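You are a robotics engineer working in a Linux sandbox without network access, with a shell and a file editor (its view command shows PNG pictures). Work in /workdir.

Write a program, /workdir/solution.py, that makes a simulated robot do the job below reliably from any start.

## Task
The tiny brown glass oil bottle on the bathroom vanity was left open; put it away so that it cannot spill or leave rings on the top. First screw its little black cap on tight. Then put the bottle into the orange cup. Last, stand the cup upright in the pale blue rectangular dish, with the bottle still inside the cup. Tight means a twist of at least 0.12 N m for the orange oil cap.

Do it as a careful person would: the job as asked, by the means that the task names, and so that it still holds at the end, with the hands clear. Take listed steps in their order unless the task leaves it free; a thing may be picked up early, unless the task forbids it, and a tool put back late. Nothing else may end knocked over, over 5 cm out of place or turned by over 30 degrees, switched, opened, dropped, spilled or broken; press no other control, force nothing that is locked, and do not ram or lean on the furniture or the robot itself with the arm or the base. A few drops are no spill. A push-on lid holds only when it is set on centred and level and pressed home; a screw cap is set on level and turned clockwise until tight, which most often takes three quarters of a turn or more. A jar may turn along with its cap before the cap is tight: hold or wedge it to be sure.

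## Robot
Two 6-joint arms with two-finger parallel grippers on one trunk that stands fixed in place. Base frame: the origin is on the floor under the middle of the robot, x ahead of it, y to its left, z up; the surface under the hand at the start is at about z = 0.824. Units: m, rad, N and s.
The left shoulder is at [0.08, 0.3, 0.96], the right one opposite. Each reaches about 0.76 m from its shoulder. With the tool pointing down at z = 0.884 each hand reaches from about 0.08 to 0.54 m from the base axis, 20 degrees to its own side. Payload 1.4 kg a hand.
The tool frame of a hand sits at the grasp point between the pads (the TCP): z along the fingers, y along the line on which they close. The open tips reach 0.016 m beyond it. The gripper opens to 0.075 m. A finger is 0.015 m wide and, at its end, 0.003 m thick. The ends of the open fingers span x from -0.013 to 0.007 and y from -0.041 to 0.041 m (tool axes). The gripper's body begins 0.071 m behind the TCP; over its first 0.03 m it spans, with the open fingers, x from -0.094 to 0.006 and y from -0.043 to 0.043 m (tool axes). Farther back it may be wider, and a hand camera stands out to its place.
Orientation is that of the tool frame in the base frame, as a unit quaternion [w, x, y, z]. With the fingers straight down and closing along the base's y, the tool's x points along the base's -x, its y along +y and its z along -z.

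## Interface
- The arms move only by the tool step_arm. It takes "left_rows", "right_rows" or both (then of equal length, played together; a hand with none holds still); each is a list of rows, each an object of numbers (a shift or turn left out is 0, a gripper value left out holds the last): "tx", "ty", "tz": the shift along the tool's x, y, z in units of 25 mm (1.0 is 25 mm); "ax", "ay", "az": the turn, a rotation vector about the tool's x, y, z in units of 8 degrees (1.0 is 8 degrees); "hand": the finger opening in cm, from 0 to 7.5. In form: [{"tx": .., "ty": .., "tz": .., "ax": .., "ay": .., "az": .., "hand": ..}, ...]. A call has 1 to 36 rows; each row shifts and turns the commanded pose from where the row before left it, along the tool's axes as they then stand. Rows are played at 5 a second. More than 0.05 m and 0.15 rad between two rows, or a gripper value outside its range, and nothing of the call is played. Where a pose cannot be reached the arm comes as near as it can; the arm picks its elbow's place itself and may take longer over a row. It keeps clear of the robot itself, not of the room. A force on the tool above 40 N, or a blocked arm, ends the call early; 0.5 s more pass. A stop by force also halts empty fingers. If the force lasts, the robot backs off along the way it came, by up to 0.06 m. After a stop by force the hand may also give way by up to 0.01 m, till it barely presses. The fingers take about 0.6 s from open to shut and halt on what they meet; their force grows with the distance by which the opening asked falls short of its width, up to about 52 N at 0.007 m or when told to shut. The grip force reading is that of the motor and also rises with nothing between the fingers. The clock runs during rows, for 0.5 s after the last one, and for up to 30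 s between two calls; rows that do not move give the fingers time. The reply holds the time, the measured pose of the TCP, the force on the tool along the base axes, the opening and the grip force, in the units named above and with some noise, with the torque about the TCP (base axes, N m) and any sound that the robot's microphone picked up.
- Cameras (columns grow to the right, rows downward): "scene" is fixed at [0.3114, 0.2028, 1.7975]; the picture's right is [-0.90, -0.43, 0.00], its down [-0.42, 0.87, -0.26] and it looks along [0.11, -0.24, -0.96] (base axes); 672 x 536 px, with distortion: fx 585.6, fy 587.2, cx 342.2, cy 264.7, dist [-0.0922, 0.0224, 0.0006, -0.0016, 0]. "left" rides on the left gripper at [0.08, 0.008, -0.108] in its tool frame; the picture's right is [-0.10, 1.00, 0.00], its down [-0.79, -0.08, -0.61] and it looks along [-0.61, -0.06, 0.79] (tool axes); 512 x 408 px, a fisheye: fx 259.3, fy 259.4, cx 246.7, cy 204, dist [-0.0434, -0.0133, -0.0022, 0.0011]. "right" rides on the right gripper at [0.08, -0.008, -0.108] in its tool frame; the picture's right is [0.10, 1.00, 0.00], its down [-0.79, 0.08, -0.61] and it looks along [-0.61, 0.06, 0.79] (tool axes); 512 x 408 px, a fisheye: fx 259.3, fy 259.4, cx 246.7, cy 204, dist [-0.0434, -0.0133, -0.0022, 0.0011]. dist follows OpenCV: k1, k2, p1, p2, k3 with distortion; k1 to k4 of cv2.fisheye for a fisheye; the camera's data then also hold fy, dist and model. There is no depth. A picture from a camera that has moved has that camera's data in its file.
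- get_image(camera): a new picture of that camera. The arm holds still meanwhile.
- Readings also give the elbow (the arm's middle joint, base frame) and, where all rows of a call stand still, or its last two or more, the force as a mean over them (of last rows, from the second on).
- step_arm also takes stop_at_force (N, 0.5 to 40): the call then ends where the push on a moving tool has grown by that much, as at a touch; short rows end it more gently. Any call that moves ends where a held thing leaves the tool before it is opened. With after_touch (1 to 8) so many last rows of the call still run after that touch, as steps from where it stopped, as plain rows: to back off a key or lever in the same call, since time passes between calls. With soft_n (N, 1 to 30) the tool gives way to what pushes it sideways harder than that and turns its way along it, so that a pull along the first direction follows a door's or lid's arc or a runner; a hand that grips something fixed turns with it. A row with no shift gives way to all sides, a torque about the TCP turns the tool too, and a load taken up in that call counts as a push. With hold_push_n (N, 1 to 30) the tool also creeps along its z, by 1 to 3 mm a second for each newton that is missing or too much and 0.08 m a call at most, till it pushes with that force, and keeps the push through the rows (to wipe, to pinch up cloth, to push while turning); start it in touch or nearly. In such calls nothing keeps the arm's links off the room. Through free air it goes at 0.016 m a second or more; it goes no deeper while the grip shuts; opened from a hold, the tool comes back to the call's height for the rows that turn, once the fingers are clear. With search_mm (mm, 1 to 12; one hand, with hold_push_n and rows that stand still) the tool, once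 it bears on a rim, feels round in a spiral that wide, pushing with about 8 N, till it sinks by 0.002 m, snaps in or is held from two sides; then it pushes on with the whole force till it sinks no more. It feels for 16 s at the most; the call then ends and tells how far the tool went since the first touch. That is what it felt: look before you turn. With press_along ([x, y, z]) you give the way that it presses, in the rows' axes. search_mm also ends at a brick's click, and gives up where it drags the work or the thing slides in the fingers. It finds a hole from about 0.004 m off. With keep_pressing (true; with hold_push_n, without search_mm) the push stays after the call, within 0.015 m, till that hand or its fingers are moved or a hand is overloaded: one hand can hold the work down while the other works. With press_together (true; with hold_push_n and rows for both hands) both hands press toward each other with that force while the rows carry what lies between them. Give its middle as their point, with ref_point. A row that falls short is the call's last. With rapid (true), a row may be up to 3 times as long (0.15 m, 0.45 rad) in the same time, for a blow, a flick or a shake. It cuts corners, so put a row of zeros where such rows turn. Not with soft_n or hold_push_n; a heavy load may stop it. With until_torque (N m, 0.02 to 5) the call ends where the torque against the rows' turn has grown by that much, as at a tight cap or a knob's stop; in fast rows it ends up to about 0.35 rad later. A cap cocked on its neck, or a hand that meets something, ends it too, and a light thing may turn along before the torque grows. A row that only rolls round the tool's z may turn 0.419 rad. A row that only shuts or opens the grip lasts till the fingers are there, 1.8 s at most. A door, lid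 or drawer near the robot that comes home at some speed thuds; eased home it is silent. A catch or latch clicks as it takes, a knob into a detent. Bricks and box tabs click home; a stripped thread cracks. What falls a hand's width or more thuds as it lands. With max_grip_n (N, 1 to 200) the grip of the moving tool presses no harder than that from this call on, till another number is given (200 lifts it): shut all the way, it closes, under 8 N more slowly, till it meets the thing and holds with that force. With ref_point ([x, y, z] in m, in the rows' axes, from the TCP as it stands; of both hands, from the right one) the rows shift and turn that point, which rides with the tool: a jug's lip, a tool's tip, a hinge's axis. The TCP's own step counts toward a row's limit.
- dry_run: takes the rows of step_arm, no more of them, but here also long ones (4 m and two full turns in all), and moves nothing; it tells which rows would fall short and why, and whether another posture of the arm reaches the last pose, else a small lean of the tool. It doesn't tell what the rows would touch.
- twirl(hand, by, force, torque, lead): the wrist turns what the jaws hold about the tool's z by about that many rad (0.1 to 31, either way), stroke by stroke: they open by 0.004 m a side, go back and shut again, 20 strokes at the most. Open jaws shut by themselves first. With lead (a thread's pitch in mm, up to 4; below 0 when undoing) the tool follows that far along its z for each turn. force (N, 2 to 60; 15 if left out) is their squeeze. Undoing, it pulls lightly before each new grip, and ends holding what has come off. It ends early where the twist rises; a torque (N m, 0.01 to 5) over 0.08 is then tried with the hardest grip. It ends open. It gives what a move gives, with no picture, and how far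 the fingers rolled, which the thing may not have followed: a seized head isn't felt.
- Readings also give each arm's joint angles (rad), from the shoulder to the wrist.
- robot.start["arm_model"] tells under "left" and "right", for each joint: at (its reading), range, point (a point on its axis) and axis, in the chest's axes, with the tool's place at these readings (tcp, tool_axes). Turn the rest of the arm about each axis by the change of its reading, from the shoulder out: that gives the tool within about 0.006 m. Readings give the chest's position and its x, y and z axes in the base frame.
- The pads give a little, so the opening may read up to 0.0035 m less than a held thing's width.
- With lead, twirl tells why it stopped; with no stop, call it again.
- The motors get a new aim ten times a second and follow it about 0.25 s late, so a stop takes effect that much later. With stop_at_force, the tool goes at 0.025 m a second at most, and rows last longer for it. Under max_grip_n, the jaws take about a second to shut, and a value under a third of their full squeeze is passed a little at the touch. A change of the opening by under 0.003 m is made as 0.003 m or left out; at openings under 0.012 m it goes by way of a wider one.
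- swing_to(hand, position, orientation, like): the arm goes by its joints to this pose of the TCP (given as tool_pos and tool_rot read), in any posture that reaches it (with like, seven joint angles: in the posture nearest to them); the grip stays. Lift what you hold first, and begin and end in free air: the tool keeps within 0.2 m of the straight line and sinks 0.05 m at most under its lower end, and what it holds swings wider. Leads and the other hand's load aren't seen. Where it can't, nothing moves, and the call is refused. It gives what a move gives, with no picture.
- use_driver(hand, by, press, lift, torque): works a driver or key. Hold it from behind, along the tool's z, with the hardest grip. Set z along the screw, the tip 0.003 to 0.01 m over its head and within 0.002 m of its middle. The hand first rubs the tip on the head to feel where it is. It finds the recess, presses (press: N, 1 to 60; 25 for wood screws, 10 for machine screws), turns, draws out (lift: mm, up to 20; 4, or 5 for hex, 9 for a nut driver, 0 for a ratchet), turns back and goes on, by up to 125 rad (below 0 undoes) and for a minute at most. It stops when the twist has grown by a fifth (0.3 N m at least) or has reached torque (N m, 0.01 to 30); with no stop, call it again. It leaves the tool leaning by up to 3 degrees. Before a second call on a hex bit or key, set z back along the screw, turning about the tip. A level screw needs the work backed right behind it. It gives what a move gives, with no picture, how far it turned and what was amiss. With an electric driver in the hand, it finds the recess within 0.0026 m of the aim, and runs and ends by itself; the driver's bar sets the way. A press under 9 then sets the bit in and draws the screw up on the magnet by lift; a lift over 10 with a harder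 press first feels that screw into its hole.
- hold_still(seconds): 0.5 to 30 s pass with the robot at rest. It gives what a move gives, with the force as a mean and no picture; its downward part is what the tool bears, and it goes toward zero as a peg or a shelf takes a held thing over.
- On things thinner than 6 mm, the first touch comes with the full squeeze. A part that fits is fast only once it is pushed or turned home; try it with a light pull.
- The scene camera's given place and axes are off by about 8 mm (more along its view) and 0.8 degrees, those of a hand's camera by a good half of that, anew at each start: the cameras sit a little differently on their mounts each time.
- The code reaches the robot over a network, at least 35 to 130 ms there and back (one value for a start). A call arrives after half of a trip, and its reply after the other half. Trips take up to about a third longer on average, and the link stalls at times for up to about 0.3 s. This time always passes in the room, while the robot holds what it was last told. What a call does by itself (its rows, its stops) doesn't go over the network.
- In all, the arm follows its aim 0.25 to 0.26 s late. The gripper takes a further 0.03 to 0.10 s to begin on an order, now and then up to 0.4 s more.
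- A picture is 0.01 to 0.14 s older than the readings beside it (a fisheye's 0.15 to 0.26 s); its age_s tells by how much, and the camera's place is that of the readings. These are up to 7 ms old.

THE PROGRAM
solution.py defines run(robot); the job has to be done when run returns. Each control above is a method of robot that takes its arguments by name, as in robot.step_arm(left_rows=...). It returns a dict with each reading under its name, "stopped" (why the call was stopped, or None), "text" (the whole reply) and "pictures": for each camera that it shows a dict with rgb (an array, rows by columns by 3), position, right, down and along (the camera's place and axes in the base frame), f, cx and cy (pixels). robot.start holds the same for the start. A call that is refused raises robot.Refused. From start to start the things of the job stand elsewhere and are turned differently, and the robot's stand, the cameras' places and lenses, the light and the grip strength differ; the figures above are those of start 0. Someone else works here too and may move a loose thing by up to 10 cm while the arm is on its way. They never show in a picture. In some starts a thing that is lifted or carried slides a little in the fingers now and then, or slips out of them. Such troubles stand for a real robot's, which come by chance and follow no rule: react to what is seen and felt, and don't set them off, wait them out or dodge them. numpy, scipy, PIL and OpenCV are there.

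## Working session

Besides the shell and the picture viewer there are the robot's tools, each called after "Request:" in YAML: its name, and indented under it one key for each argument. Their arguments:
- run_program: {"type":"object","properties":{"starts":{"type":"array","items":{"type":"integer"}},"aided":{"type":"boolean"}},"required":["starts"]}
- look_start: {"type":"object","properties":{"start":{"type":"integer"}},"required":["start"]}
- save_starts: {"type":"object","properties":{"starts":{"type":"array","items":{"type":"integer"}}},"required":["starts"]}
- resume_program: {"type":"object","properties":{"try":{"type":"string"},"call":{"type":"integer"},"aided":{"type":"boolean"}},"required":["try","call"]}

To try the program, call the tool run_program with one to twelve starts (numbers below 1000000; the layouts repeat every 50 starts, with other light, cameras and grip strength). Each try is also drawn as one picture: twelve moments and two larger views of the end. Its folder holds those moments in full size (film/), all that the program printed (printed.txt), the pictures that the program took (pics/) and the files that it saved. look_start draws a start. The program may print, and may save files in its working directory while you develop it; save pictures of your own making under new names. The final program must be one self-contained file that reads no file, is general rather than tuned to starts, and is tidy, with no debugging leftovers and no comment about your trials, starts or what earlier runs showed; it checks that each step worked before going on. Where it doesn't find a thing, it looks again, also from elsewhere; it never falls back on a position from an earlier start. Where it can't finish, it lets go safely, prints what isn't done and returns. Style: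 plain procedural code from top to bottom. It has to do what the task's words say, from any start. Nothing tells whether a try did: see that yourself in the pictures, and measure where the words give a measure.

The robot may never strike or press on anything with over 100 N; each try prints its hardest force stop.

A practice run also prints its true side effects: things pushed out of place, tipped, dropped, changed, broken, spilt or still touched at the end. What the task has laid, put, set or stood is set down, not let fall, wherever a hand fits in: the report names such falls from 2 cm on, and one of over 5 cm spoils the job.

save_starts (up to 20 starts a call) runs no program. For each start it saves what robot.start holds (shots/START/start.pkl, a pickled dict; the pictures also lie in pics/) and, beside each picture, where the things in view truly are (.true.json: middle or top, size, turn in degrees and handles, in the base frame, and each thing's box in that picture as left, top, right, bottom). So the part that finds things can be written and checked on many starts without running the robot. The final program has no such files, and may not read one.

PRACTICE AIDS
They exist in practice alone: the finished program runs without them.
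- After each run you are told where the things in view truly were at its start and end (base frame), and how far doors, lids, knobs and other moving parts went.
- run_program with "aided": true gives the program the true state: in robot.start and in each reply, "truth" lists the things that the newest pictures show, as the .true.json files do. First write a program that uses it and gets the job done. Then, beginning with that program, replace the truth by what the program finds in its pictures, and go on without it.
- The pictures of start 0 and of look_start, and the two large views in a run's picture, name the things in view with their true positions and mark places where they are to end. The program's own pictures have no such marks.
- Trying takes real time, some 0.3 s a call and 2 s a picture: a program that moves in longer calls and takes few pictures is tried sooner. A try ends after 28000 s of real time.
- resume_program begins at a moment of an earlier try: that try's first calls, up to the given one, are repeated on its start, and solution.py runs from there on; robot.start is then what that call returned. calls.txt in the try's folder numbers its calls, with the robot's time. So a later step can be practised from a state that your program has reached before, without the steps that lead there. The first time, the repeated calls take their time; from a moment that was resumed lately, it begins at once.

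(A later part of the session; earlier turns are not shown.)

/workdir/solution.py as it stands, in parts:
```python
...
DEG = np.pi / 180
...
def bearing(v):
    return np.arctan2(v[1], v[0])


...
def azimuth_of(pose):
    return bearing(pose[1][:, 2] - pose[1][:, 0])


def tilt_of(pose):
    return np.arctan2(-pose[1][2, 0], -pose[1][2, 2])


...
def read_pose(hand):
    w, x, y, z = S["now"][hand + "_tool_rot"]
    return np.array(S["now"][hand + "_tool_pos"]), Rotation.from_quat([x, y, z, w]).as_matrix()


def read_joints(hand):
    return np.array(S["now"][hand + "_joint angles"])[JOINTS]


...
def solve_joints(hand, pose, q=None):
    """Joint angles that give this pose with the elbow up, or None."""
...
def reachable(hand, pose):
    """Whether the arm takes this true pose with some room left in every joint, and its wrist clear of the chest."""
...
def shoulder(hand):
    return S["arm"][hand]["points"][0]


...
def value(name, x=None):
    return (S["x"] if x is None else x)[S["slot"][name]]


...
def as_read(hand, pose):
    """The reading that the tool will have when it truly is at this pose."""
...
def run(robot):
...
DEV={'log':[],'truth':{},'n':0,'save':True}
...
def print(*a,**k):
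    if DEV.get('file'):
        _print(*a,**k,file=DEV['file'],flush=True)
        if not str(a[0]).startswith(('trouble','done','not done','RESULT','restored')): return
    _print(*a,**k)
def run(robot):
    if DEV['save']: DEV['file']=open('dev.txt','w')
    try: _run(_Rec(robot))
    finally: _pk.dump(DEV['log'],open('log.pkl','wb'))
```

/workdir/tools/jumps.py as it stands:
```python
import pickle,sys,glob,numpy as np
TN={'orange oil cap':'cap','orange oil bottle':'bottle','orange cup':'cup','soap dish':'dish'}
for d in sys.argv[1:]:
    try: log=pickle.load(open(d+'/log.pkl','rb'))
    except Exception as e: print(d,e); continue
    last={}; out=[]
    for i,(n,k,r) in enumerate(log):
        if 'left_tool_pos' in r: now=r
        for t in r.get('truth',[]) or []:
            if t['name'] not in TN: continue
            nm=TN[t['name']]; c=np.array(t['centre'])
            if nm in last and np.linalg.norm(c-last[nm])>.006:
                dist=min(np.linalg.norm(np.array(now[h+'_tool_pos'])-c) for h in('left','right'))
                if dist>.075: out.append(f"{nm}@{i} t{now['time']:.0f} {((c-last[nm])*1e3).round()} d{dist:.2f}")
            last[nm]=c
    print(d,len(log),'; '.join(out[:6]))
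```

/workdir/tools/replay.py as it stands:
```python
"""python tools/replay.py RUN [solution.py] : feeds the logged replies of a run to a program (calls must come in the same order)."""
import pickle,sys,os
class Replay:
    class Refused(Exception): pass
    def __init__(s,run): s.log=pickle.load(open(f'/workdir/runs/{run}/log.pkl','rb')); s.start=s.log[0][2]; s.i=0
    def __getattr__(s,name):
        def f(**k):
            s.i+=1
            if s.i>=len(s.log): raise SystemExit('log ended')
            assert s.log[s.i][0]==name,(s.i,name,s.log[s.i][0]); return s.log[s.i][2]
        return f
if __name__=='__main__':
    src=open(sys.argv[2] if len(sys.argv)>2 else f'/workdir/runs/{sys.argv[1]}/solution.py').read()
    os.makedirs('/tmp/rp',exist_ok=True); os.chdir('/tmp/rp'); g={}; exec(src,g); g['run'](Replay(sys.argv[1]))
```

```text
truly, at the start (base frame, m): orange oil bottle middle [0.501, 0.004, 0.858], turned -57.0 degrees; orange cup middle [0.573, 0.093, 0.872], turned 149.0 degrees; soap dish middle [0.492, -0.191, 0.839], turned 132.0 degrees; curling iron switch middle [0.5, -0.347, 0.866], slid to 0.0 (shut 0.0, open 0.012); coil hair tie middle [0.436, -0.429, 0.974], turned 35.0 degrees; hair dryer cord middle [0.467, -0.437, 0.927]; fuchsia lipstick middle [0.414, -0.484, 0.995], turned -45.0 degrees; fuchsia lipstick cap middle [0.414, -0.484, 1.02], turned -45.0 degrees; curling iron middle [0.543, -0.391, 0.843], turned -45.0 degrees; glass ring dish middle [0.488, -0.481, 0.985], turned -45.0 degrees; coil hair tie middle [0.429, -0.53, 0.974], turned -5.0 degrees; curling iron clamp middle [0.577, -0.424, 0.861], turned to -0.0 degrees (shut 0.0, open 20.0); curling iron cord middle [0.56, -0.341, 0.719]; orange oil cap middle [0.679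, 0.17, 0.837], turned -45.0 degrees; toilet flush lever middle [0.474, -0.518, 0.728], turned to -0.0 degrees (shut 0.0, open 32.0); black claw clip middle [0.479, -0.57, 0.989], turned -30.0 degrees
truly, at the end (base frame, m): orange oil bottle middle [0.496, -0.199, 0.867], turned -71.0 degrees; orange cup middle [0.492, -0.195, 0.877], turned 125.0 degrees; soap dish middle [0.492, -0.191, 0.839], turned 132.0 degrees; coil hair tie middle [0.436, -0.429, 0.974], turned 35.0 degrees; fuchsia lipstick middle [0.414, -0.484, 0.995], turned -45.0 degrees; fuchsia lipstick cap middle [0.414, -0.484, 1.02], turned -45.0 degrees; hair dryer cord middle [0.467, -0.437, 0.927]; orange oil cap middle [0.496, -0.199, 0.896], turned -126.0 degrees; curling iron switch middle [0.5, -0.347, 0.866], slid to 0.0 (shut 0.0, open 0.012); coil hair tie middle [0.429, -0.53, 0.974], turned -5.0 degrees; glass ring dish middle [0.488, -0.481, 0.985], turned -45.0 degrees; curling iron middle [0.543, -0.391, 0.843], turned -45.0 degrees; black claw clip middle [0.479, -0.57, 0.989], turned -30.0 degrees; black claw clip jaw middle [0.468, -0.59, 0.985], turned to -0.0 degrees (shut 0.0, open 45.0); curling iron clamp middle [0.577, -0.424, 0.861], turned to -0.0 degrees (shut 0.0, open 20.0); coil hair tie middle [0.539, -0.539, 0.974], turned -45.0 degrees
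truly, parts that move: curling iron switch slides from 0 (shut) to 12 (open) mm: 0 at the start, 0 to 0 on the way, 0 at the end; curling iron clamp turns from 0 (shut) to 20 (open) degrees: -0 at the start, -0 to -0 on the way, -0 at the end; toilet flush lever turns from 0 (shut) to 32 (open) degrees: -0 at the start, -0 to -0 on the way, -0 at the end; water spray trigger turns from 0 (shut) to 22 (open) degrees: -0 at the start, -0 to -0 on the way, -0 at the end; black claw clip jaw turns from 0 (shut) to 45 (open) degrees: -0 at the start, -0 to -0 on the way, -0 at the end; hair dryer switch slides from 0 (shut) to 18 (open) mm: 0 at the start, 0 to 0 on the way, 0 at the end; sink stopper slides from 0 (shut) to 6 (open) mm: 0 at the start, 0 to 0 on the way, 0 at the end; beard wash pump slides from 0 (shut) to 14 (open) mm: -0 at the start, -0 to -0 on the way, -0 at the end
done: the capped bottle stands in the cup, and the cup in the dish

start 54: the program ran to its end; ended at 582 s after 288 calls; force stops 0; side effects: none; picture: runs/024_start54/film.png
truly, at the start (base frame, m): orange oil bottle middle [0.554, 0.054, 0.858], turned 148.0 degrees; orange cup middle [0.618, 0.151, 0.872], turned 47.0 degrees; soap dish middle [0.462, -0.082, 0.839], turned -78.0 degrees; coil hair tie middle [0.472, -0.394, 0.974], turned 35.0 degrees; hair dryer cord middle [0.503, -0.401, 0.927]; curling iron switch middle [0.535, -0.312, 0.866], slid to 0.0 (shut 0.0, open 0.012); fuchsia lipstick middle [0.449, -0.449, 0.995], turned -45.0 degrees; fuchsia lipstick cap middle [0.449, -0.449, 1.02], turned -45.0 degrees; coil hair tie middle [0.464, -0.495, 0.974], turned -5.0 degrees; glass ring dish middle [0.523, -0.445, 0.985], turned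 -45.0 degrees; curling iron middle [0.579, -0.355, 0.843], turned -45.0 degrees; toilet flush lever middle [0.51, -0.482, 0.728], turned to -0.0 degrees (shut 0.0, open 32.0); curling iron clamp middle [0.612, -0.389, 0.861], turned to -0.0 degrees (shut 0.0, open 20.0); black claw clip middle [0.515, -0.535, 0.989], turned -30.0 degrees; curling iron cord middle [0.595, -0.306, 0.719]; orange oil cap middle [0.714, 0.205, 0.837], turned -45.0 degrees
truly, at the end (base frame, m): orange oil bottle middle [0.467, -0.091, 0.867], turned 128.0 degrees; orange cup middle [0.462, -0.087, 0.877], turned 18.0 degrees; soap dish middle [0.462, -0.082, 0.839], turned -78.0 degrees; coil hair tie middle [0.472, -0.394, 0.974], turned 35.0 degrees; fuchsia lipstick middle [0.449, -0.449, 0.995], turned -45.0 degrees; fuchsia lipstick cap middle [0.449, -0.449, 1.02], turned -45.0 degrees; hair dryer cord middle [0.503, -0.401, 0.927]; orange oil cap middle [0.467, -0.091, 0.896], turned -102.0 degrees; coil hair tie middle [0.464, -0.495, 0.974], turned -5.0 degrees; curling iron switch middle [0.535, -0.312, 0.866], slid to 0.0 (shut 0.0, open 0.012); glass ring dish middle [0.523, -0.445, 0.985], turned -45.0 degrees; hair dryer switch middle [0.271, -0.615, 1.021], slid to 0.0 (shut 0.0, open 0.018); curling iron middle [0.579, -0.355, 0.843], turned -45.0 degrees; black claw clip middle [0.515, -0.535, 0.989], turned -30.0 degrees; black claw clip jaw middle [0.503, -0.554, 0.985], turned to -0.0 degrees (shut 0.0, open 45.0); hair dryer middle [0.249, -0.654, 1.005], turned -135.0 degrees
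truly, parts that move: curling iron switch slides from 0 (shut) to 12 (open) mm: 0 at the start, 0 to 0 on the way, 0 at the end; toilet flush lever turns from 0 (shut) to 32 (open) degrees: -0 at the start, -0 to -0 on the way, -0 at the end; curling iron clamp turns from 0 (shut) to 20 (open) degrees: -0 at the start, -0 to -0 on the way, -0 at the end; black claw clip jaw turns from 0 (shut) to 45 (open) degrees: -0 at the start, -0 to -0 on the way, -0 at the end; sink stopper slides from 0 (shut) to 6 (open) mm: 0 at the start, 0 to 0 on the way, 0 at the end; hair dryer switch slides from 0 (shut) to 18 (open) mm: 0 at the start, 0 to 0 on the way, 0 at the end; water spray trigger turns from 0 (shut) to 22 (open) degrees: -0 at the start, -0 to -0 on the way, -0 at the end; cold sink handle turns from 0 (shut) to 70 (open) degrees: 0 at the start, 0 to 0 on the way, 0 at the end
done: the capped bottle stands in the cup, and the cup in the dish

start 57: the program ran to its end; ended at 471 s after 247 calls; force stops 0; side effects: none; picture: runs/024_start57/film.png
truly, at the start (base frame, m): orange oil bottle middle [0.442, -0.067, 0.858], turned -141.0 degrees; orange cup middle [0.513, 0.098, 0.872], turned 37.0 degrees; soap dish middle [0.482, -0.181, 0.839], turned -36.0 degrees; curling iron switch middle [0.465, -0.312, 0.866], slid to 0.0 (shut 0.0, open 0.012); curling iron middle [0.508, -0.355, 0.843], turned -45.0 degrees; hair dryer cord middle [0.432, -0.401, 0.927]; coil hair tie middle [0.401, -0.394, 0.974], turned 35.0 degrees; curling iron clamp middle [0.542, -0.389, 0.861], turned to -0.0 degrees (shut 0.0, open 20.0); curling iron cord middle [0.525, -0.306, 0.719]; water spray trigger middle [0.607, -0.275, 0.96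], turned to -0.0 degrees (shut 0.0, open 22.0); water spray bottle middle [0.636, -0.291, 0.917], turned -120.0 degrees; orange oil cap middle [0.643, 0.205, 0.837], turned -45.0 degrees; toilet flush lever middle [0.439, -0.482, 0.728], turned to -0.0 degrees (shut 0.0, open 32.0); beard wash bottle middle [0.716, -0.26, 0.899], turned -155.0 degrees; beard wash pump middle [0.713, -0.253, 0.997], slid to -0.0 (shut 0.0, open 0.014); cold sink handle middle [0.776, -0.162, 0.888], turned to 0.0 degrees (shut 0.0, open 70.0)
truly, at the end (base frame, m): orange oil bottle middle [0.483, -0.182, 0.867], turned -146.0 degrees; orange cup middle [0.481, -0.181, 0.877], turned 11.0 degrees; soap dish middle [0.482, -0.181, 0.839], turned -36.0 degrees; coil hair tie middle [0.401, -0.394, 0.974], turned 35.0 degrees; fuchsia lipstick middle [0.378, -0.449, 0.995], turned -45.0 degrees; fuchsia lipstick cap middle [0.378, -0.449, 1.02], turned -45.0 degrees; hair dryer cord middle [0.432, -0.401, 0.927]; curling iron switch middle [0.465, -0.312, 0.866], slid to 0.0 (shut 0.0, open 0.012); coil hair tie middle [0.393, -0.495, 0.974], turned -5.0 degrees; glass ring dish middle [0.453, -0.445, 0.985], turned -45.0 degrees; orange oil cap middle [0.483, -0.182, 0.896], turned -125.0 degrees; curling iron middle [0.508, -0.355, 0.843], turned -45.0 degrees; black claw clip middle [0.444, -0.535, 0.989], turned -30.0 degrees; black claw clip jaw middle [0.433, -0.554, 0.985], turned to -0.0 degrees (shut 0.0, open 45.0); curling iron clamp middle [0.542, -0.389, 0.861], turned to -0.0 degrees (shut 0.0, open 20.0); coil hair tie middle [0.503, -0.503, 0.974], turned -45.0 degrees
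truly, parts that move: curling iron switch slides from 0 (shut) to 12 (open) mm: 0 at the start, 0 to 0 on the way, 0 at the end; curling iron clamp turns from 0 (shut) to 20 (open) degrees: -0 at the start, -0 to -0 on the way, -0 at the end; water spray trigger turns from 0 (shut) to 22 (open) degrees: -0 at the start, -0 to -0 on the way, -0 at the end; toilet flush lever turns from 0 (shut) to 32 (open) degrees: -0 at the start, -0 to -0 on the way, -0 at the end; beard wash pump slides from 0 (shut) to 14 (open) mm: -0 at the start, -0 to -0 on the way, -0 at the end; cold sink handle turns from 0 (shut) to 70 (open) degrees: 0 at the start, 0 to 0 on the way, 0 at the end; sink stopper slides from 0 (shut) to 6 (open) mm: 0 at the start, 0 to 0 on the way, 0 at the end; black claw clip jaw turns from 0 (shut) to 45 (open) degrees: -0 at the start, -0 to -0 on the way, -0 at the end
done: the capped bottle stands in the cup, and the cup in the dish
```

```bash
cd /workdir; for s in 74 76 77; do echo "=== $s"; grep -n -m3 -B7 -A1 '!!.*reach' runs/024_start$s/dev.txt | cut -c1-520 | head -24; done
```

```text
=== 74
86-    left p [417.78 -29.1  900.6 ] lag [-0.51  0.43 -0.41  0.06  0.08  0.17] F [-1.4, 1.0, 0.1] T [-0.07, -0.05, -0.01] w 0.018 40.9
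87-  T  322.6 cap[408, -27, 887]y-82t1 bottle[408, -27, 859]y16t1 cup[564, 157, 872]y-19t0
88-> carry ['left', [0.525, 0.092, 0.829], 0.012] call 154 t=323
89- pic27 left fingers:0.83/0.90 cup:0.99/0.50 bottle:0.64/0.68 |  bottle[14.4 -6.5 -0.9]t2/1 cup[12.3 -3.8 -0.4]t0/0 0.2s
90- pic28 left fingers:0.85/0.90 cup:0.98/1.00 bottle:0.79/0.70 |  bottle[13.2 -4.  -0.5]t1/3 cup[12.3 -3.9 -0.4]t0/0 0.2s
91-> carry ['left', [0.576, 0.153, 0.829], 0.1, ['cup']] call 160 t=329
92- pic29 left fingers:0.81/0.89 cup:0.95/1.00 bottle:0.84/0.69 |  bottle[12.6 -4.4  0.9]t1/3 cup[12.3 -4.  -0.4]t0/0 0.2s
93:   !! 164 step_arm ["left hand out of reach, approached as far as the arm can: row 7 (row 7: the arm can't take that pose from this posture; short by 0.012 m and 0.017 rad)"]
94-trouble: the left hand was stopped on its way (out of reach)
95-> let_go ['left'] call 164 t=336
96-> set_down ['left', [array([ 0.42, -0.03,  0.83])]] call 167 t=338
97-> carry ['left', [0.42, -0.031, 0.829], 0.096] call 167 t=338
98:   !! 168 step_arm ["left hand out of reach, approached as far as the arm can: row 2 (row 2: the arm can't take that pose from this posture; short by 0.007 m and 0.0 rad)"]
99-trouble while letting go: the left hand was stopped on its way (out of reach)
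100-> let_go ['right'] call 168 t=340
101-> let_go ['left'] call 168 t=340
102-> set_down ['left', [array([ 0.42, -0.03,  0.83])]] call 170 t=341
103-> carry ['left', [0.42, -0.031, 0.829], 0.108] call 170 t=341
104:   !! 171 step_arm ["left hand out of reach, approached as far as the arm can: row 2 (row 2: the arm can't take that pose from this posture; short by 0.007 m and 0.0 rad)"]
105-trouble while letting go: the left hand was stopped on its way (out of reach)
=== 76
122-  T  449.3 cap[583, 109, 891]y-104t0 bottle[583, 109, 863]y-25t0 cup[578, 110, 872]y49t0
123-> carry ['left', [0.509, 0.009, 0.829], 0.012] call 230 t=449
124- pic44 left fingers:0.93/0.68 cup:0.62/0.77 |   cup[-2.6 -0.4  1.5]t2/1 0.1s
125- pic45 left fingers:0.94/0.69 cup:0.53/0.77 |   cup[-2.8 -2.2  1.8]t1/1 0.1s
126- pic46 scene  |   cup[-1.8 -2.2  1.8]t1/1 0.0s
127-> carry ['left', [0.517, -0.132, 0.836], 0.036] call 237 t=455
128- pic47 left fingers:0.90/0.70 cup:0.64/0.79 |   cup[-0.4 -2.3 -1. ]t2/3 0.1s
129:   !! 241 step_arm ['left hand out of reach, approached as far as the arm can: row 14 (row 14: the arm is stretched; short by 0.009 m and 0.017 rad)']
130-trouble: the left hand was stopped on its way (out of reach)
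131-> let_go ['left'] call 241 t=461
132-> set_down ['left', [array([0.58, 0.11, 0.83])]] call 242 t=462
133-> carry ['left', [0.575, 0.109, 0.829], 0.043] call 242 t=462
134:   !! 243 step_arm ['left hand out of reach, approached as far as the arm can: row 2 (row 2: the arm is stretched; short by 0.005 m and 0.0 rad)']
135-trouble while letting go: the left hand was stopped on its way (out of reach)
136-> let_go ['right'] call 243 t=463
137-> let_go ['left'] call 243 t=463
138-> set_down ['left', [array([0.58, 0.11, 0.83])]] call 244 t=464
139-> carry ['left', [0.575, 0.109, 0.829], 0.042] call 244 t=464
140:   !! 245 step_arm ['left hand out of reach, approached as far as the arm can: row 2 (row 2: the arm is stretched; short by 0.006 m and 0.0 rad)']
141-trouble while letting go: the left hand was stopped on its way (out of reach)
=== 77
107-  T  373.6 cap[558, 155, 891]y-40t0 bottle[558, 155, 863]y31t0 cup[557, 154, 872]y33t0
108-> carry ['left', [0.437, 0.013, 0.829], 0.012] call 192 t=374
109- pic38 left fingers:0.93/0.68 cup:0.88/0.77 |   cup[-6.   9.2  1.8]t2/2 0.1s
110- pic39 left fingers:0.97/0.69 cup:0.60/0.77 |   cup[-4.8  5.5  3.6]t3/2 0.1s
111- pic40 scene  |   cup[-4.8  5.5  3.6]t3/2 0.0s
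112-> carry ['left', [0.481, -0.18, 0.836], 0.036] call 199 t=381
113- pic41 left fingers:0.96/0.68 cup:0.69/0.77 |   cup[-3.8  5.9  1.5]t0/3 0.1s
114:   !! 203 step_arm ['left hand out of reach, approached as far as the arm can: row 19 (row 19: the arm is stretched; short by 0.011 m and 0.017 rad)']
115-trouble: the left hand was stopped on its way (out of reach)
116-> let_go ['left'] call 203 t=388
117-> set_down ['left', [array([0.55, 0.16, 0.83])]] call 206 t=390
118-> carry ['left', [0.551, 0.164, 0.829], 0.063] call 206 t=390
119:   !! 207 step_arm ['left hand out of reach, approached as far as the arm can: row 1 (row 1: the arm is stretched; short by 0.005 m and 0.017 rad)']
120-trouble while letting go: the left hand was stopped on its way (out of reach)
--
142-  T  447.8 cap[559, 155, 891]y-41t0 bottle[559, 155, 863]y31t0 cup[558, 154, 872]y32t0
143-> carry ['left', [0.437, 0.013, 0.829], 0.012] call 240 t=448
144- pic49 left fingers:0.99/0.68 cup:0.82/0.77 |   cup[-6.   8.   1.5]t2/1 0.1s
145- pic50 left fingers:0.97/0.68 cup:0.72/0.77 |   cup[-6.1  6.7  4.1]t2/1 0.1s
146- pic51 scene  |   cup[-5.1  6.7  4.1]t2/2 0.0s
147-> carry ['left', [0.481, -0.18, 0.836], 0.036] call 247 t=455
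148- pic52 left fingers:0.93/0.70 cup:0.68/0.80 |   cup[-3.6  5.6  1.9]t0/3 0.1s
149:   !! 251 step_arm ['left hand out of reach, approached as far as the arm can: row 19 (row 19: the arm is stretched; short by 0.01 m and 0.017 rad)']
150-trouble: the left hand was stopped on its way (out of reach)
```

```bash
cd /workdir; cat > /tmp/r.py <<'E'
import pickle,sys,os
sys.path.insert(0,'/workdir/tools')
from replay import Replay
run_name,stop=sys.argv[1],int(sys.argv[2])
src=open(f'/workdir/runs/{run_name}/solution.py').read()
os.makedirs('/tmp/rp',exist_ok=True); os.chdir('/tmp/rp'); exec(src)
DEV['save']=False
P=_print; print=lambda *a,**k:None
_c=command; _b=best_azimuth; _g=go
def near(): return len(DEV['log'])>stop-12
def best_azimuth(h,g,p,t,l,i=()):
    o=_b(h,g,p,t,l,i)
    if near(): P('best_az',h,p*1e3,'tilt %.1f'%(t/DEG),l,'merit %.3f az %.0f radial %.0f'%(o[0],o[1]/DEG,bearing(p-shoulder(h))/DEG))
    return o
def go(h,*poses,**k):
    if near():
        for p in poses: P('  go',len(DEV['log']),p[0]*1e3,'az %.0f tilt %.1f roll %.1f'%(azimuth_of(p)/DEG,tilt_of(p)/DEG,p[1][2,1]/DEG),reachable(h,p),solve_joints(h,p),solve_joints(h,as_read(h,p)))
    try: _g(h,*poses,**k)
    except Trouble:
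        P('STOP',read_joints(h),read_pose(h)[0]*1e3,'zero',value(('zero',h))/DEG); raise SystemExit
run(Replay(run_name))
E
for a in "024_start74 164" "024_start76 241" "024_start77 203"; do echo == $a; python3 /tmp/r.py $a 2>&1 | tail -12; done
```

```text
== 024_start74 164
  go 155 [417.78 -29.1  912.59] az -43 tilt 30.0 roll -0.1 True [ 0.74  0.54  1.44  0.63  1.56 -0.01] [ 0.72  0.55  1.44  0.68  1.54 -0.03]
best_az left [524.66  92.12 829.07] tilt 26.7 0.012 merit 0.023 az -24 radial -24
  go 158 [416.06 -28.25 913.85] az -43 tilt 29.0 roll -0.2 True [ 0.74  0.55  1.42  0.66  1.56 -0.  ] [ 0.73  0.55  1.42  0.72  1.54 -0.02]
  go 158 [522.01  93.31 913.85] az -24 tilt 26.7 roll -0.1 True [0.42 0.68 1.2  0.8  1.57 0.  ] [ 0.4   0.69  1.19  0.85  1.54 -0.02]
  go 161 [ 521.51   90.87 1000.33] az -25 tilt 27.1 roll -0.1 True [ 0.42  0.73  0.76  1.17  1.57 -0.  ] [ 0.41  0.74  0.76  1.22  1.54 -0.02]
best_az left [576.22 153.11 829.1 ] tilt 28.0 0.1001 merit -1.000 az -16 radial -16
  go 164 [576.83 152.96 999.86] az -16 tilt 28.0 roll -0.2 False None None
STOP [ 0.28  1.02  0.29  1.44  1.54 -0.02] [556.  151.7 981.9] zero [ 1.   -0.38 -0.21 -2.92  1.64  1.28]
== 024_start76 241
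  go 231 [574.04 108.91 911.26] az -20 tilt 45.1 roll -0.3 True [0.35 0.59 1.5  0.27 1.57 0.  ] [0.36 0.58 1.5  0.25 1.58 0.01]
best_az left [509.19   9.19 829.  ] tilt 45.3 0.012 merit 0.025 az -33 radial -33
  go 234 [571.12 110.73 910.34] az -20 tilt 43.7 roll -0.2 True [0.35 0.59 1.48 0.31 1.57 0.  ] [0.36 0.58 1.49 0.29 1.58 0.01]
  go 234 [508.28   9.71 910.34] az -33 tilt 45.3 roll -0.1 True [0.57 0.53 1.59 0.23 1.57 0.  ] [0.58 0.53 1.59 0.21 1.59 0.01]
  go 238 [510.24  15.32 934.52] az -32 tilt 43.8 roll 0.1 True [0.57 0.52 1.49 0.36 1.57 0.  ] [0.57 0.51 1.5  0.34 1.59 0.01]
best_az left [ 516.97 -131.52  836.  ] tilt 39.8 0.036000000000000004 merit -1.000 az -43 radial -43
  go 241 [507.01  18.51 937.22] az -32 tilt 41.7 roll 0.3 True [0.56 0.53 1.46 0.43 1.58 0.  ] [0.57 0.52 1.46 0.41 1.6  0.01]
  go 241 [ 516.37 -130.98  937.22] az -43 tilt 39.8 roll -0.0 False None None
STOP [0.75 1.16 0.3  0.97 1.6  0.01] [ 519.1 -120.6  938.6] zero [-0.33  0.23 -0.62  1.07 -0.99 -0.53]
== 024_start77 203
  go 193 [550.08 163.79 909.47] az -16 tilt 44.9 roll -0.2 True [ 0.27  0.44  1.72  0.19  1.57 -0.  ] [0.28 0.43 1.73 0.15 1.54 0.05]
best_az left [437.07  13.44 829.  ] tilt 45.6 0.012 merit 0.025 az -37 radial -37
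  go 196 [546.96 165.12 909.4 ] az -16 tilt 43.5 roll -0.2 True [ 0.27  0.45  1.71  0.23  1.57 -0.  ] [0.28 0.43 1.72 0.19 1.54 0.05]
  go 196 [436.26  13.96 909.4 ] az -37 tilt 45.6 roll -0.2 True [0.65 0.31 1.92 0.12 1.57 0.  ] [0.66 0.3  1.93 0.08 1.55 0.05]
  go 200 [433.31  17.24 933.4 ] az -37 tilt 43.7 roll -0.4 True [0.65 0.28 1.84 0.26 1.57 0.01] [0.66 0.27 1.85 0.22 1.54 0.06]
best_az left [ 480.91 -180.31  836.  ] tilt 42.0 0.036000000000000004 merit -1.000 az -49 radial -49
  go 203 [429.52  20.5  935.36] az -37 tilt 42.0 roll -0.4 True [0.65 0.28 1.81 0.31 1.57 0.01] [0.66 0.26 1.83 0.27 1.54 0.06]
  go 203 [ 480.3  -179.62  935.36] az -49 tilt 42.0 roll -0.2 False None None
STOP [0.84 1.11 0.36 0.87 1.55 0.05] [ 478.9 -178.4  963.5] zero [-0.56  0.95 -0.87  2.37  1.28 -3.01]
```

```bash
cd /workdir; python3 tools/slides.py runs/024_start* 2>&1 | tail -14 | cut -c1-200; python3 tools/jumps.py runs/024_start* 2>&1 | tail -14 | cut -c1-200
cat > tools/tipping.py <<'E'
"""python tools/tipping.py RUN... : drift of a held thing's believed tipping/slide under several priors."""
import pickle,sys,os,copy
sys.path.insert(0,'/workdir/tools')
from replay import Replay
os.makedirs('/tmp/rp',exist_ok=True); os.chdir('/tmp/rp')
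for name in sys.argv[1:]:
    g={}; exec(open(f'/workdir/runs/{name}/solution.py').read(),g); g['DEV']['save']=False; g['print']=lambda *a,**k:None
    S=g['S']; np=g['np']; snaps=[]; tu=g['take_up']; R=Replay(name)
    def take_up(h,grip):
        tu(h,grip); n=[k for k in g['GRIPS'] if g['GRIPS'][k] is grip][0]
        if n in('cup','waist','top'): snaps.append((h,n,R.i,copy.deepcopy({k:v for k,v in S.items() if k not in('robot','grip','now','rays')})))
    g['take_up']=take_up
    try: g['run'](R)
    except (SystemExit,AssertionError): pass
    class B:
        def get_image(s,camera): return s.r
    for h,n,i0,snap in snaps[:4]:
        out=[]
        for by,tip in((3,4),(3,1.5),(2,.7)):
            S.update(copy.deepcopy(snap)); S['grip']={h:g['GRIPS'][n]}; S['robot']=b=B(); S['now']=R.log[i0][2]; th=g['GRIPS'][n]['thing']; p0=g['local_pose'](th); res=[]
            for c,k,r in R.log[i0+1:]:
                if c=='step_arm':
                    if k.get(h+'_rows',[{}])[0].get('hand',0)>0: break
                    g['take_reply'](r)
                elif k['camera']==h and len(res)<4:
                    b.r=r; g['allow_sliding'](th,by*1e-3,np.radians(tip)); v=g['take_view'](h); g['study'](v); d=g['difference'](g['local_pose'](th),p0)
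                    res.append('%+.1f'%np.degrees(d[4])); last='(%.0f,%.0f f%.2f)'%(d[0]*1e3,d[2]*1e3,v.get('fits',{}).get(th,[0])[0])
            out.append(' '.join(res)+last)
        print(name[4:],h[0],n,' | '.join(out),flush=True)
E
(timeout 500 python3 tools/tipping.py 024_start76 024_start74 024_start79 024_start50 024_start53 > /tmp/m1.txt 2>&1 & timeout 500 python3 tools/tipping.py 024_start77 024_start71 024_start54 024_start78 024_start57 > /tmp/m2.txt 2>&1; wait); cat /tmp/m1.txt /tmp/m2.txt | cut -c1-170
```

```text
024_start50 bottle@48 [1, 0, 1] t2; cap@91 [3, -8, -7] t17; cap@196 [-3, -2, 0] t3; cup@241 [-5, 6, 4] t4
024_start53 cap@96 [4, -1, -7] t1; cap@218 [0, 3, 1] t3; cup@261 [-4, 2, -1] t1
024_start54 bottle@47 [-1, -1, 0] t4; cap@88 [0, 4, -5] t16; cap@227 [-1, -2, 0] t3; cup@276 [1, 4, -3] t4
024_start57 bottle@49 [-1, 1, 0] t2; cap@89 [1, -5, -3] t16; cap@193 [-1, 1, -1] t1; cup@235 [-2, 1, -2] t4
024_start71 bottle@48 [0, 0, 0] t3; cap@90 [1, -3, -2] t16; cap@192 [0, -2, -1] t3; cup@242 [-1, 11, 0] t3
024_start72 cap@91 [-1, 2, 4] t16; cap@181 [1, 0, -3] t1; cup@227 [-2, 2, 0] t2
024_start74 cap@79 [3, 2, 4] t17; cap@164 [-24, 1, -22] t5
024_start75 cap@61 [2, 2, 1] t17; cap@158 [0, -3, 1] t4; cup@203 [-3, 1, 0] t2
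024_start76 cap@88 [-1, 0, -3] t2; cap@190 [-1, -2, 0] t2
024_start77 cap@64 [3, 4, -1] t17; cap@157 [1, -3, 0] t1; cup@203 [37, 6, 10] t7; cup@251 [37, 5, 11] t7; cup@296 [43, 6, 12] t7; cup@342 [38, 5, 11] t7; cup@397 [42, 5, 10] t6; cup@457 [34, 5, 10] t8
024_start78 cup@50 [0, -2, 0] t1; cap@95 [4, 0, -6] t17; cap@186 [-2, -3, 0] t3; cup@238 [3, 2, -1] t5
024_start79 bottle@48 [-2, 0, -1] t5; cap@110 [1, 2, -1] t16; cap@214 [-1, -2, -1] t3; cup@258 [-5, 8, 2] t3
runs/024_start50 254 
runs/024_start53 277 
runs/024_start54 289 cap@287 t582 [ -89. -140.    4.] d0.30
runs/024_start57 248 
runs/024_start71 255 
runs/024_start72 251 
runs/024_start74 306 
runs/024_start75 219 
runs/024_start76 248 
runs/024_start77 512 bottle@203 t388 [  44. -172.    0.] d0.08; cap@224 t424 [119. 143.  -1.] d0.27; bottle@251 t462 [  42. -174.    1.] d0.08; cap@270 t497 [117. 141.  -1.] d0.27; bottle@296 t531 [  
runs/024_start78 251 cap@249 t467 [ -17. -156.    3.] d0.29
runs/024_start79 271 
start76 r waist +1.7 +3.4(3,-3 f0.83) | -0.1 +0.0(1,-1 f0.77) | -0.2 -0.2(1,-1 f0.77)
start76 l top +1.5 +1.5 -1.5 -1.1(-2,1 f0.73) | +0.4 +1.1 -1.0 -1.1(-2,2 f0.68) | +0.2 +0.4 -0.7 -0.7(-2,1 f0.68)
start76 l cup +0.2 -0.2 -5.2(-3,6 f0.64) | +0.1 -0.1 -0.9(-0,3 f0.70) | +0.1 +0.0 +0.1(0,2 f0.72)
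start74 l top -3.3 -1.9 -2.0 +3.3(6,-5 f0.97) | -0.5 -1.4 -1.8 -0.5(3,-3 f0.84) | -0.3 -0.9 -1.3 -1.1(2,-2 f0.78)
start74 l top -2.1 -2.1 -2.3(1,-1 f0.77) | -0.6 -1.7 -2.1(1,-1 f0.77) | -0.4 -1.0 -1.5(1,-1 f0.76)
start79 r waist -1.1 -4.0(-3,3 f0.90) | -0.4 -1.0(-1,1 f0.81) | -0.3 -0.5(0,-0 f0.79)
start79 l top +3.0 +3.4 -2.5 +1.3(1,-2 f0.87) | +0.7 +1.8 -1.7 -1.1(-1,-0 f0.78) | +0.2 +0.7 -0.9 -0.8(-1,-0 f0.78)
start79 r cup -0.7 -0.6 -1.5 -5.8(-2,2 f0.84) | -0.7 -0.6 -1.4 -1.4(2,3 f0.48) | -0.5 -0.5 -0.6 -2.3(-0,-2 f0.71)
start50 r waist +1.0 -3.5(-4,4 f0.91) | +0.2 -1.0(-4,4 f0.90) | +0.0 -0.3(-3,3 f0.90)
start50 l top +4.5 +5.9 +0.4 +4.2(3,-4 f0.92) | +0.2 +2.6 +1.0 +1.8(-0,-1 f0.83) | +0.3 +1.0 +0.7 +0.9(-1,-0 f0.81)
start50 r cup +0.1 -0.1 -0.5 -3.1(-3,1 f0.85) | +0.1 -0.0 -0.4 -2.7(-3,1 f0.85) | +0.0 +0.0 -0.3 -1.6(-3,0 f0.83)
start53 r waist -1.6 -3.9(-4,3 f0.80) | -0.5 -0.8(-1,-0 f0.75) | -0.3 -0.5(-1,-0 f0.75)
start53 l top +2.6 +2.5 -2.2 +0.3(0,-2 f0.79) | +0.2 +0.7 -1.6 -1.3(-1,-1 f0.74) | -0.0 +0.1 -1.1 -1.1(-1,-1 f0.74)
start53 r cup +1.7 +0.0 +0.3 +0.4(-0,-1 f0.93) | +1.3 +0.4 +0.3 +0.4(-0,-1 f0.93) | +1.1 +0.6 +0.5 +0.4(-0,-1 f0.93)
start77 l top +0.0 -0.2 -0.4 +3.5(2,-1 f0.97) | +0.1 -0.2 -0.4 +1.1(1,-1 f0.96) | -0.1 -0.2 -0.3 +0.1(-0,0 f0.92)
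start77 l cup +0.5 +1.2 -3.1 -0.1(1,-0 f0.95) | +0.3 +0.9 -0.7 +0.0(1,-0 f0.95) | +0.2 +0.6 +0.3 +0.2(1,-1 f0.94)
start77 l cup +0.8 +1.3 -2.6 -0.2(1,-0 f0.88) | +0.6 +1.1 -0.6 +1.0(1,6 f0.65) | +0.4 +0.9 +0.8 +0.3(1,-1 f0.87)
start77 l cup +2.3 +0.6 -3.8 -1.3(-0,1 f0.94) | +1.3 +0.6 -0.4 -1.0(-0,1 f0.93) | -0.0 +0.3 +0.3 -0.4(-0,0 f0.94)
start71 r waist -0.7 -3.0(-4,3 f0.95) | -0.2 -1.1(-4,3 f0.95) | -0.1 -0.4(-4,2 f0.96)
start71 l top +4.1 +3.7 -2.1 +2.7(5,-4 f0.93) | +0.5 +2.7 +3.6 +4.2(6,-5 f0.94) | -0.0 +0.5 +1.3 +2.0(4,-4 f0.89)
start71 r cup -0.4 +0.5 -0.8 -1.1(-0,-0 f0.93) | -0.3 +0.2 -0.6 -0.7(-0,-1 f0.91) | -0.3 +0.0 -0.4 -0.6(-0,-1 f0.91)
start54 r waist -2.6 -3.2(-2,3 f0.85) | -1.0 -1.2(-1,2 f0.81) | -0.4 -0.5(-0,1 f0.79)
start54 l top +0.3 +0.1 +2.0 +1.8(2,-4 f0.85) | +0.0 +0.2 +1.1 +1.4(2,-4 f0.86) | -0.1 -0.1 +0.3 +0.5(1,-3 f0.85)
start54 l cup +0.1 +0.2 -0.3 +0.0(-0,-2 f0.83) | +0.1 +0.2 +3.1 +0.9(0,-2 f0.84) | +0.1 +0.1 +0.0 +0.1(-0,-2 f0.84)
start78 l cup -0.0 -0.8(1,0 f0.88) | +0.0 -0.6(1,0 f0.87) | -0.0 -0.4(1,0 f0.87)
start78 l top -2.6 +0.3 +0.5 +2.7(4,-1 f0.92) | +0.3 +0.4 +0.5 +1.3(2,-0 f0.93) | +0.2 +0.1 +0.2 +0.5(1,0 f0.89)
start78 l cup -0.4 +2.6 +1.8 +0.7(2,-1 f0.91) | -0.3 +1.5 +1.5 +0.6(2,-1 f0.90) | -0.2 +0.5 +0.6 +1.7(2,5 f0.69)
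start57 l waist -0.0 +0.0(0,-0 f0.00) | -0.0 +0.0(0,-0 f0.00) | -0.0 +0.0(0,-0 f0.00)
start57 l top +1.8 +4.6 -1.0 +3.3(3,-4 f0.96) | +0.2 +2.4 -0.0 +1.1(1,-3 f0.92) | +0.2 +1.0 +0.0 +0.3(0,-2 f0.90)
start57 r cup +0.4 +0.6 -0.4 +1.0(2,-2 f0.77) | +0.3 +0.5 -0.1 +0.6(1,-2 f0.77) | +0.3 +0.4 +0.1 +0.4(1,-1 f0.77)
```

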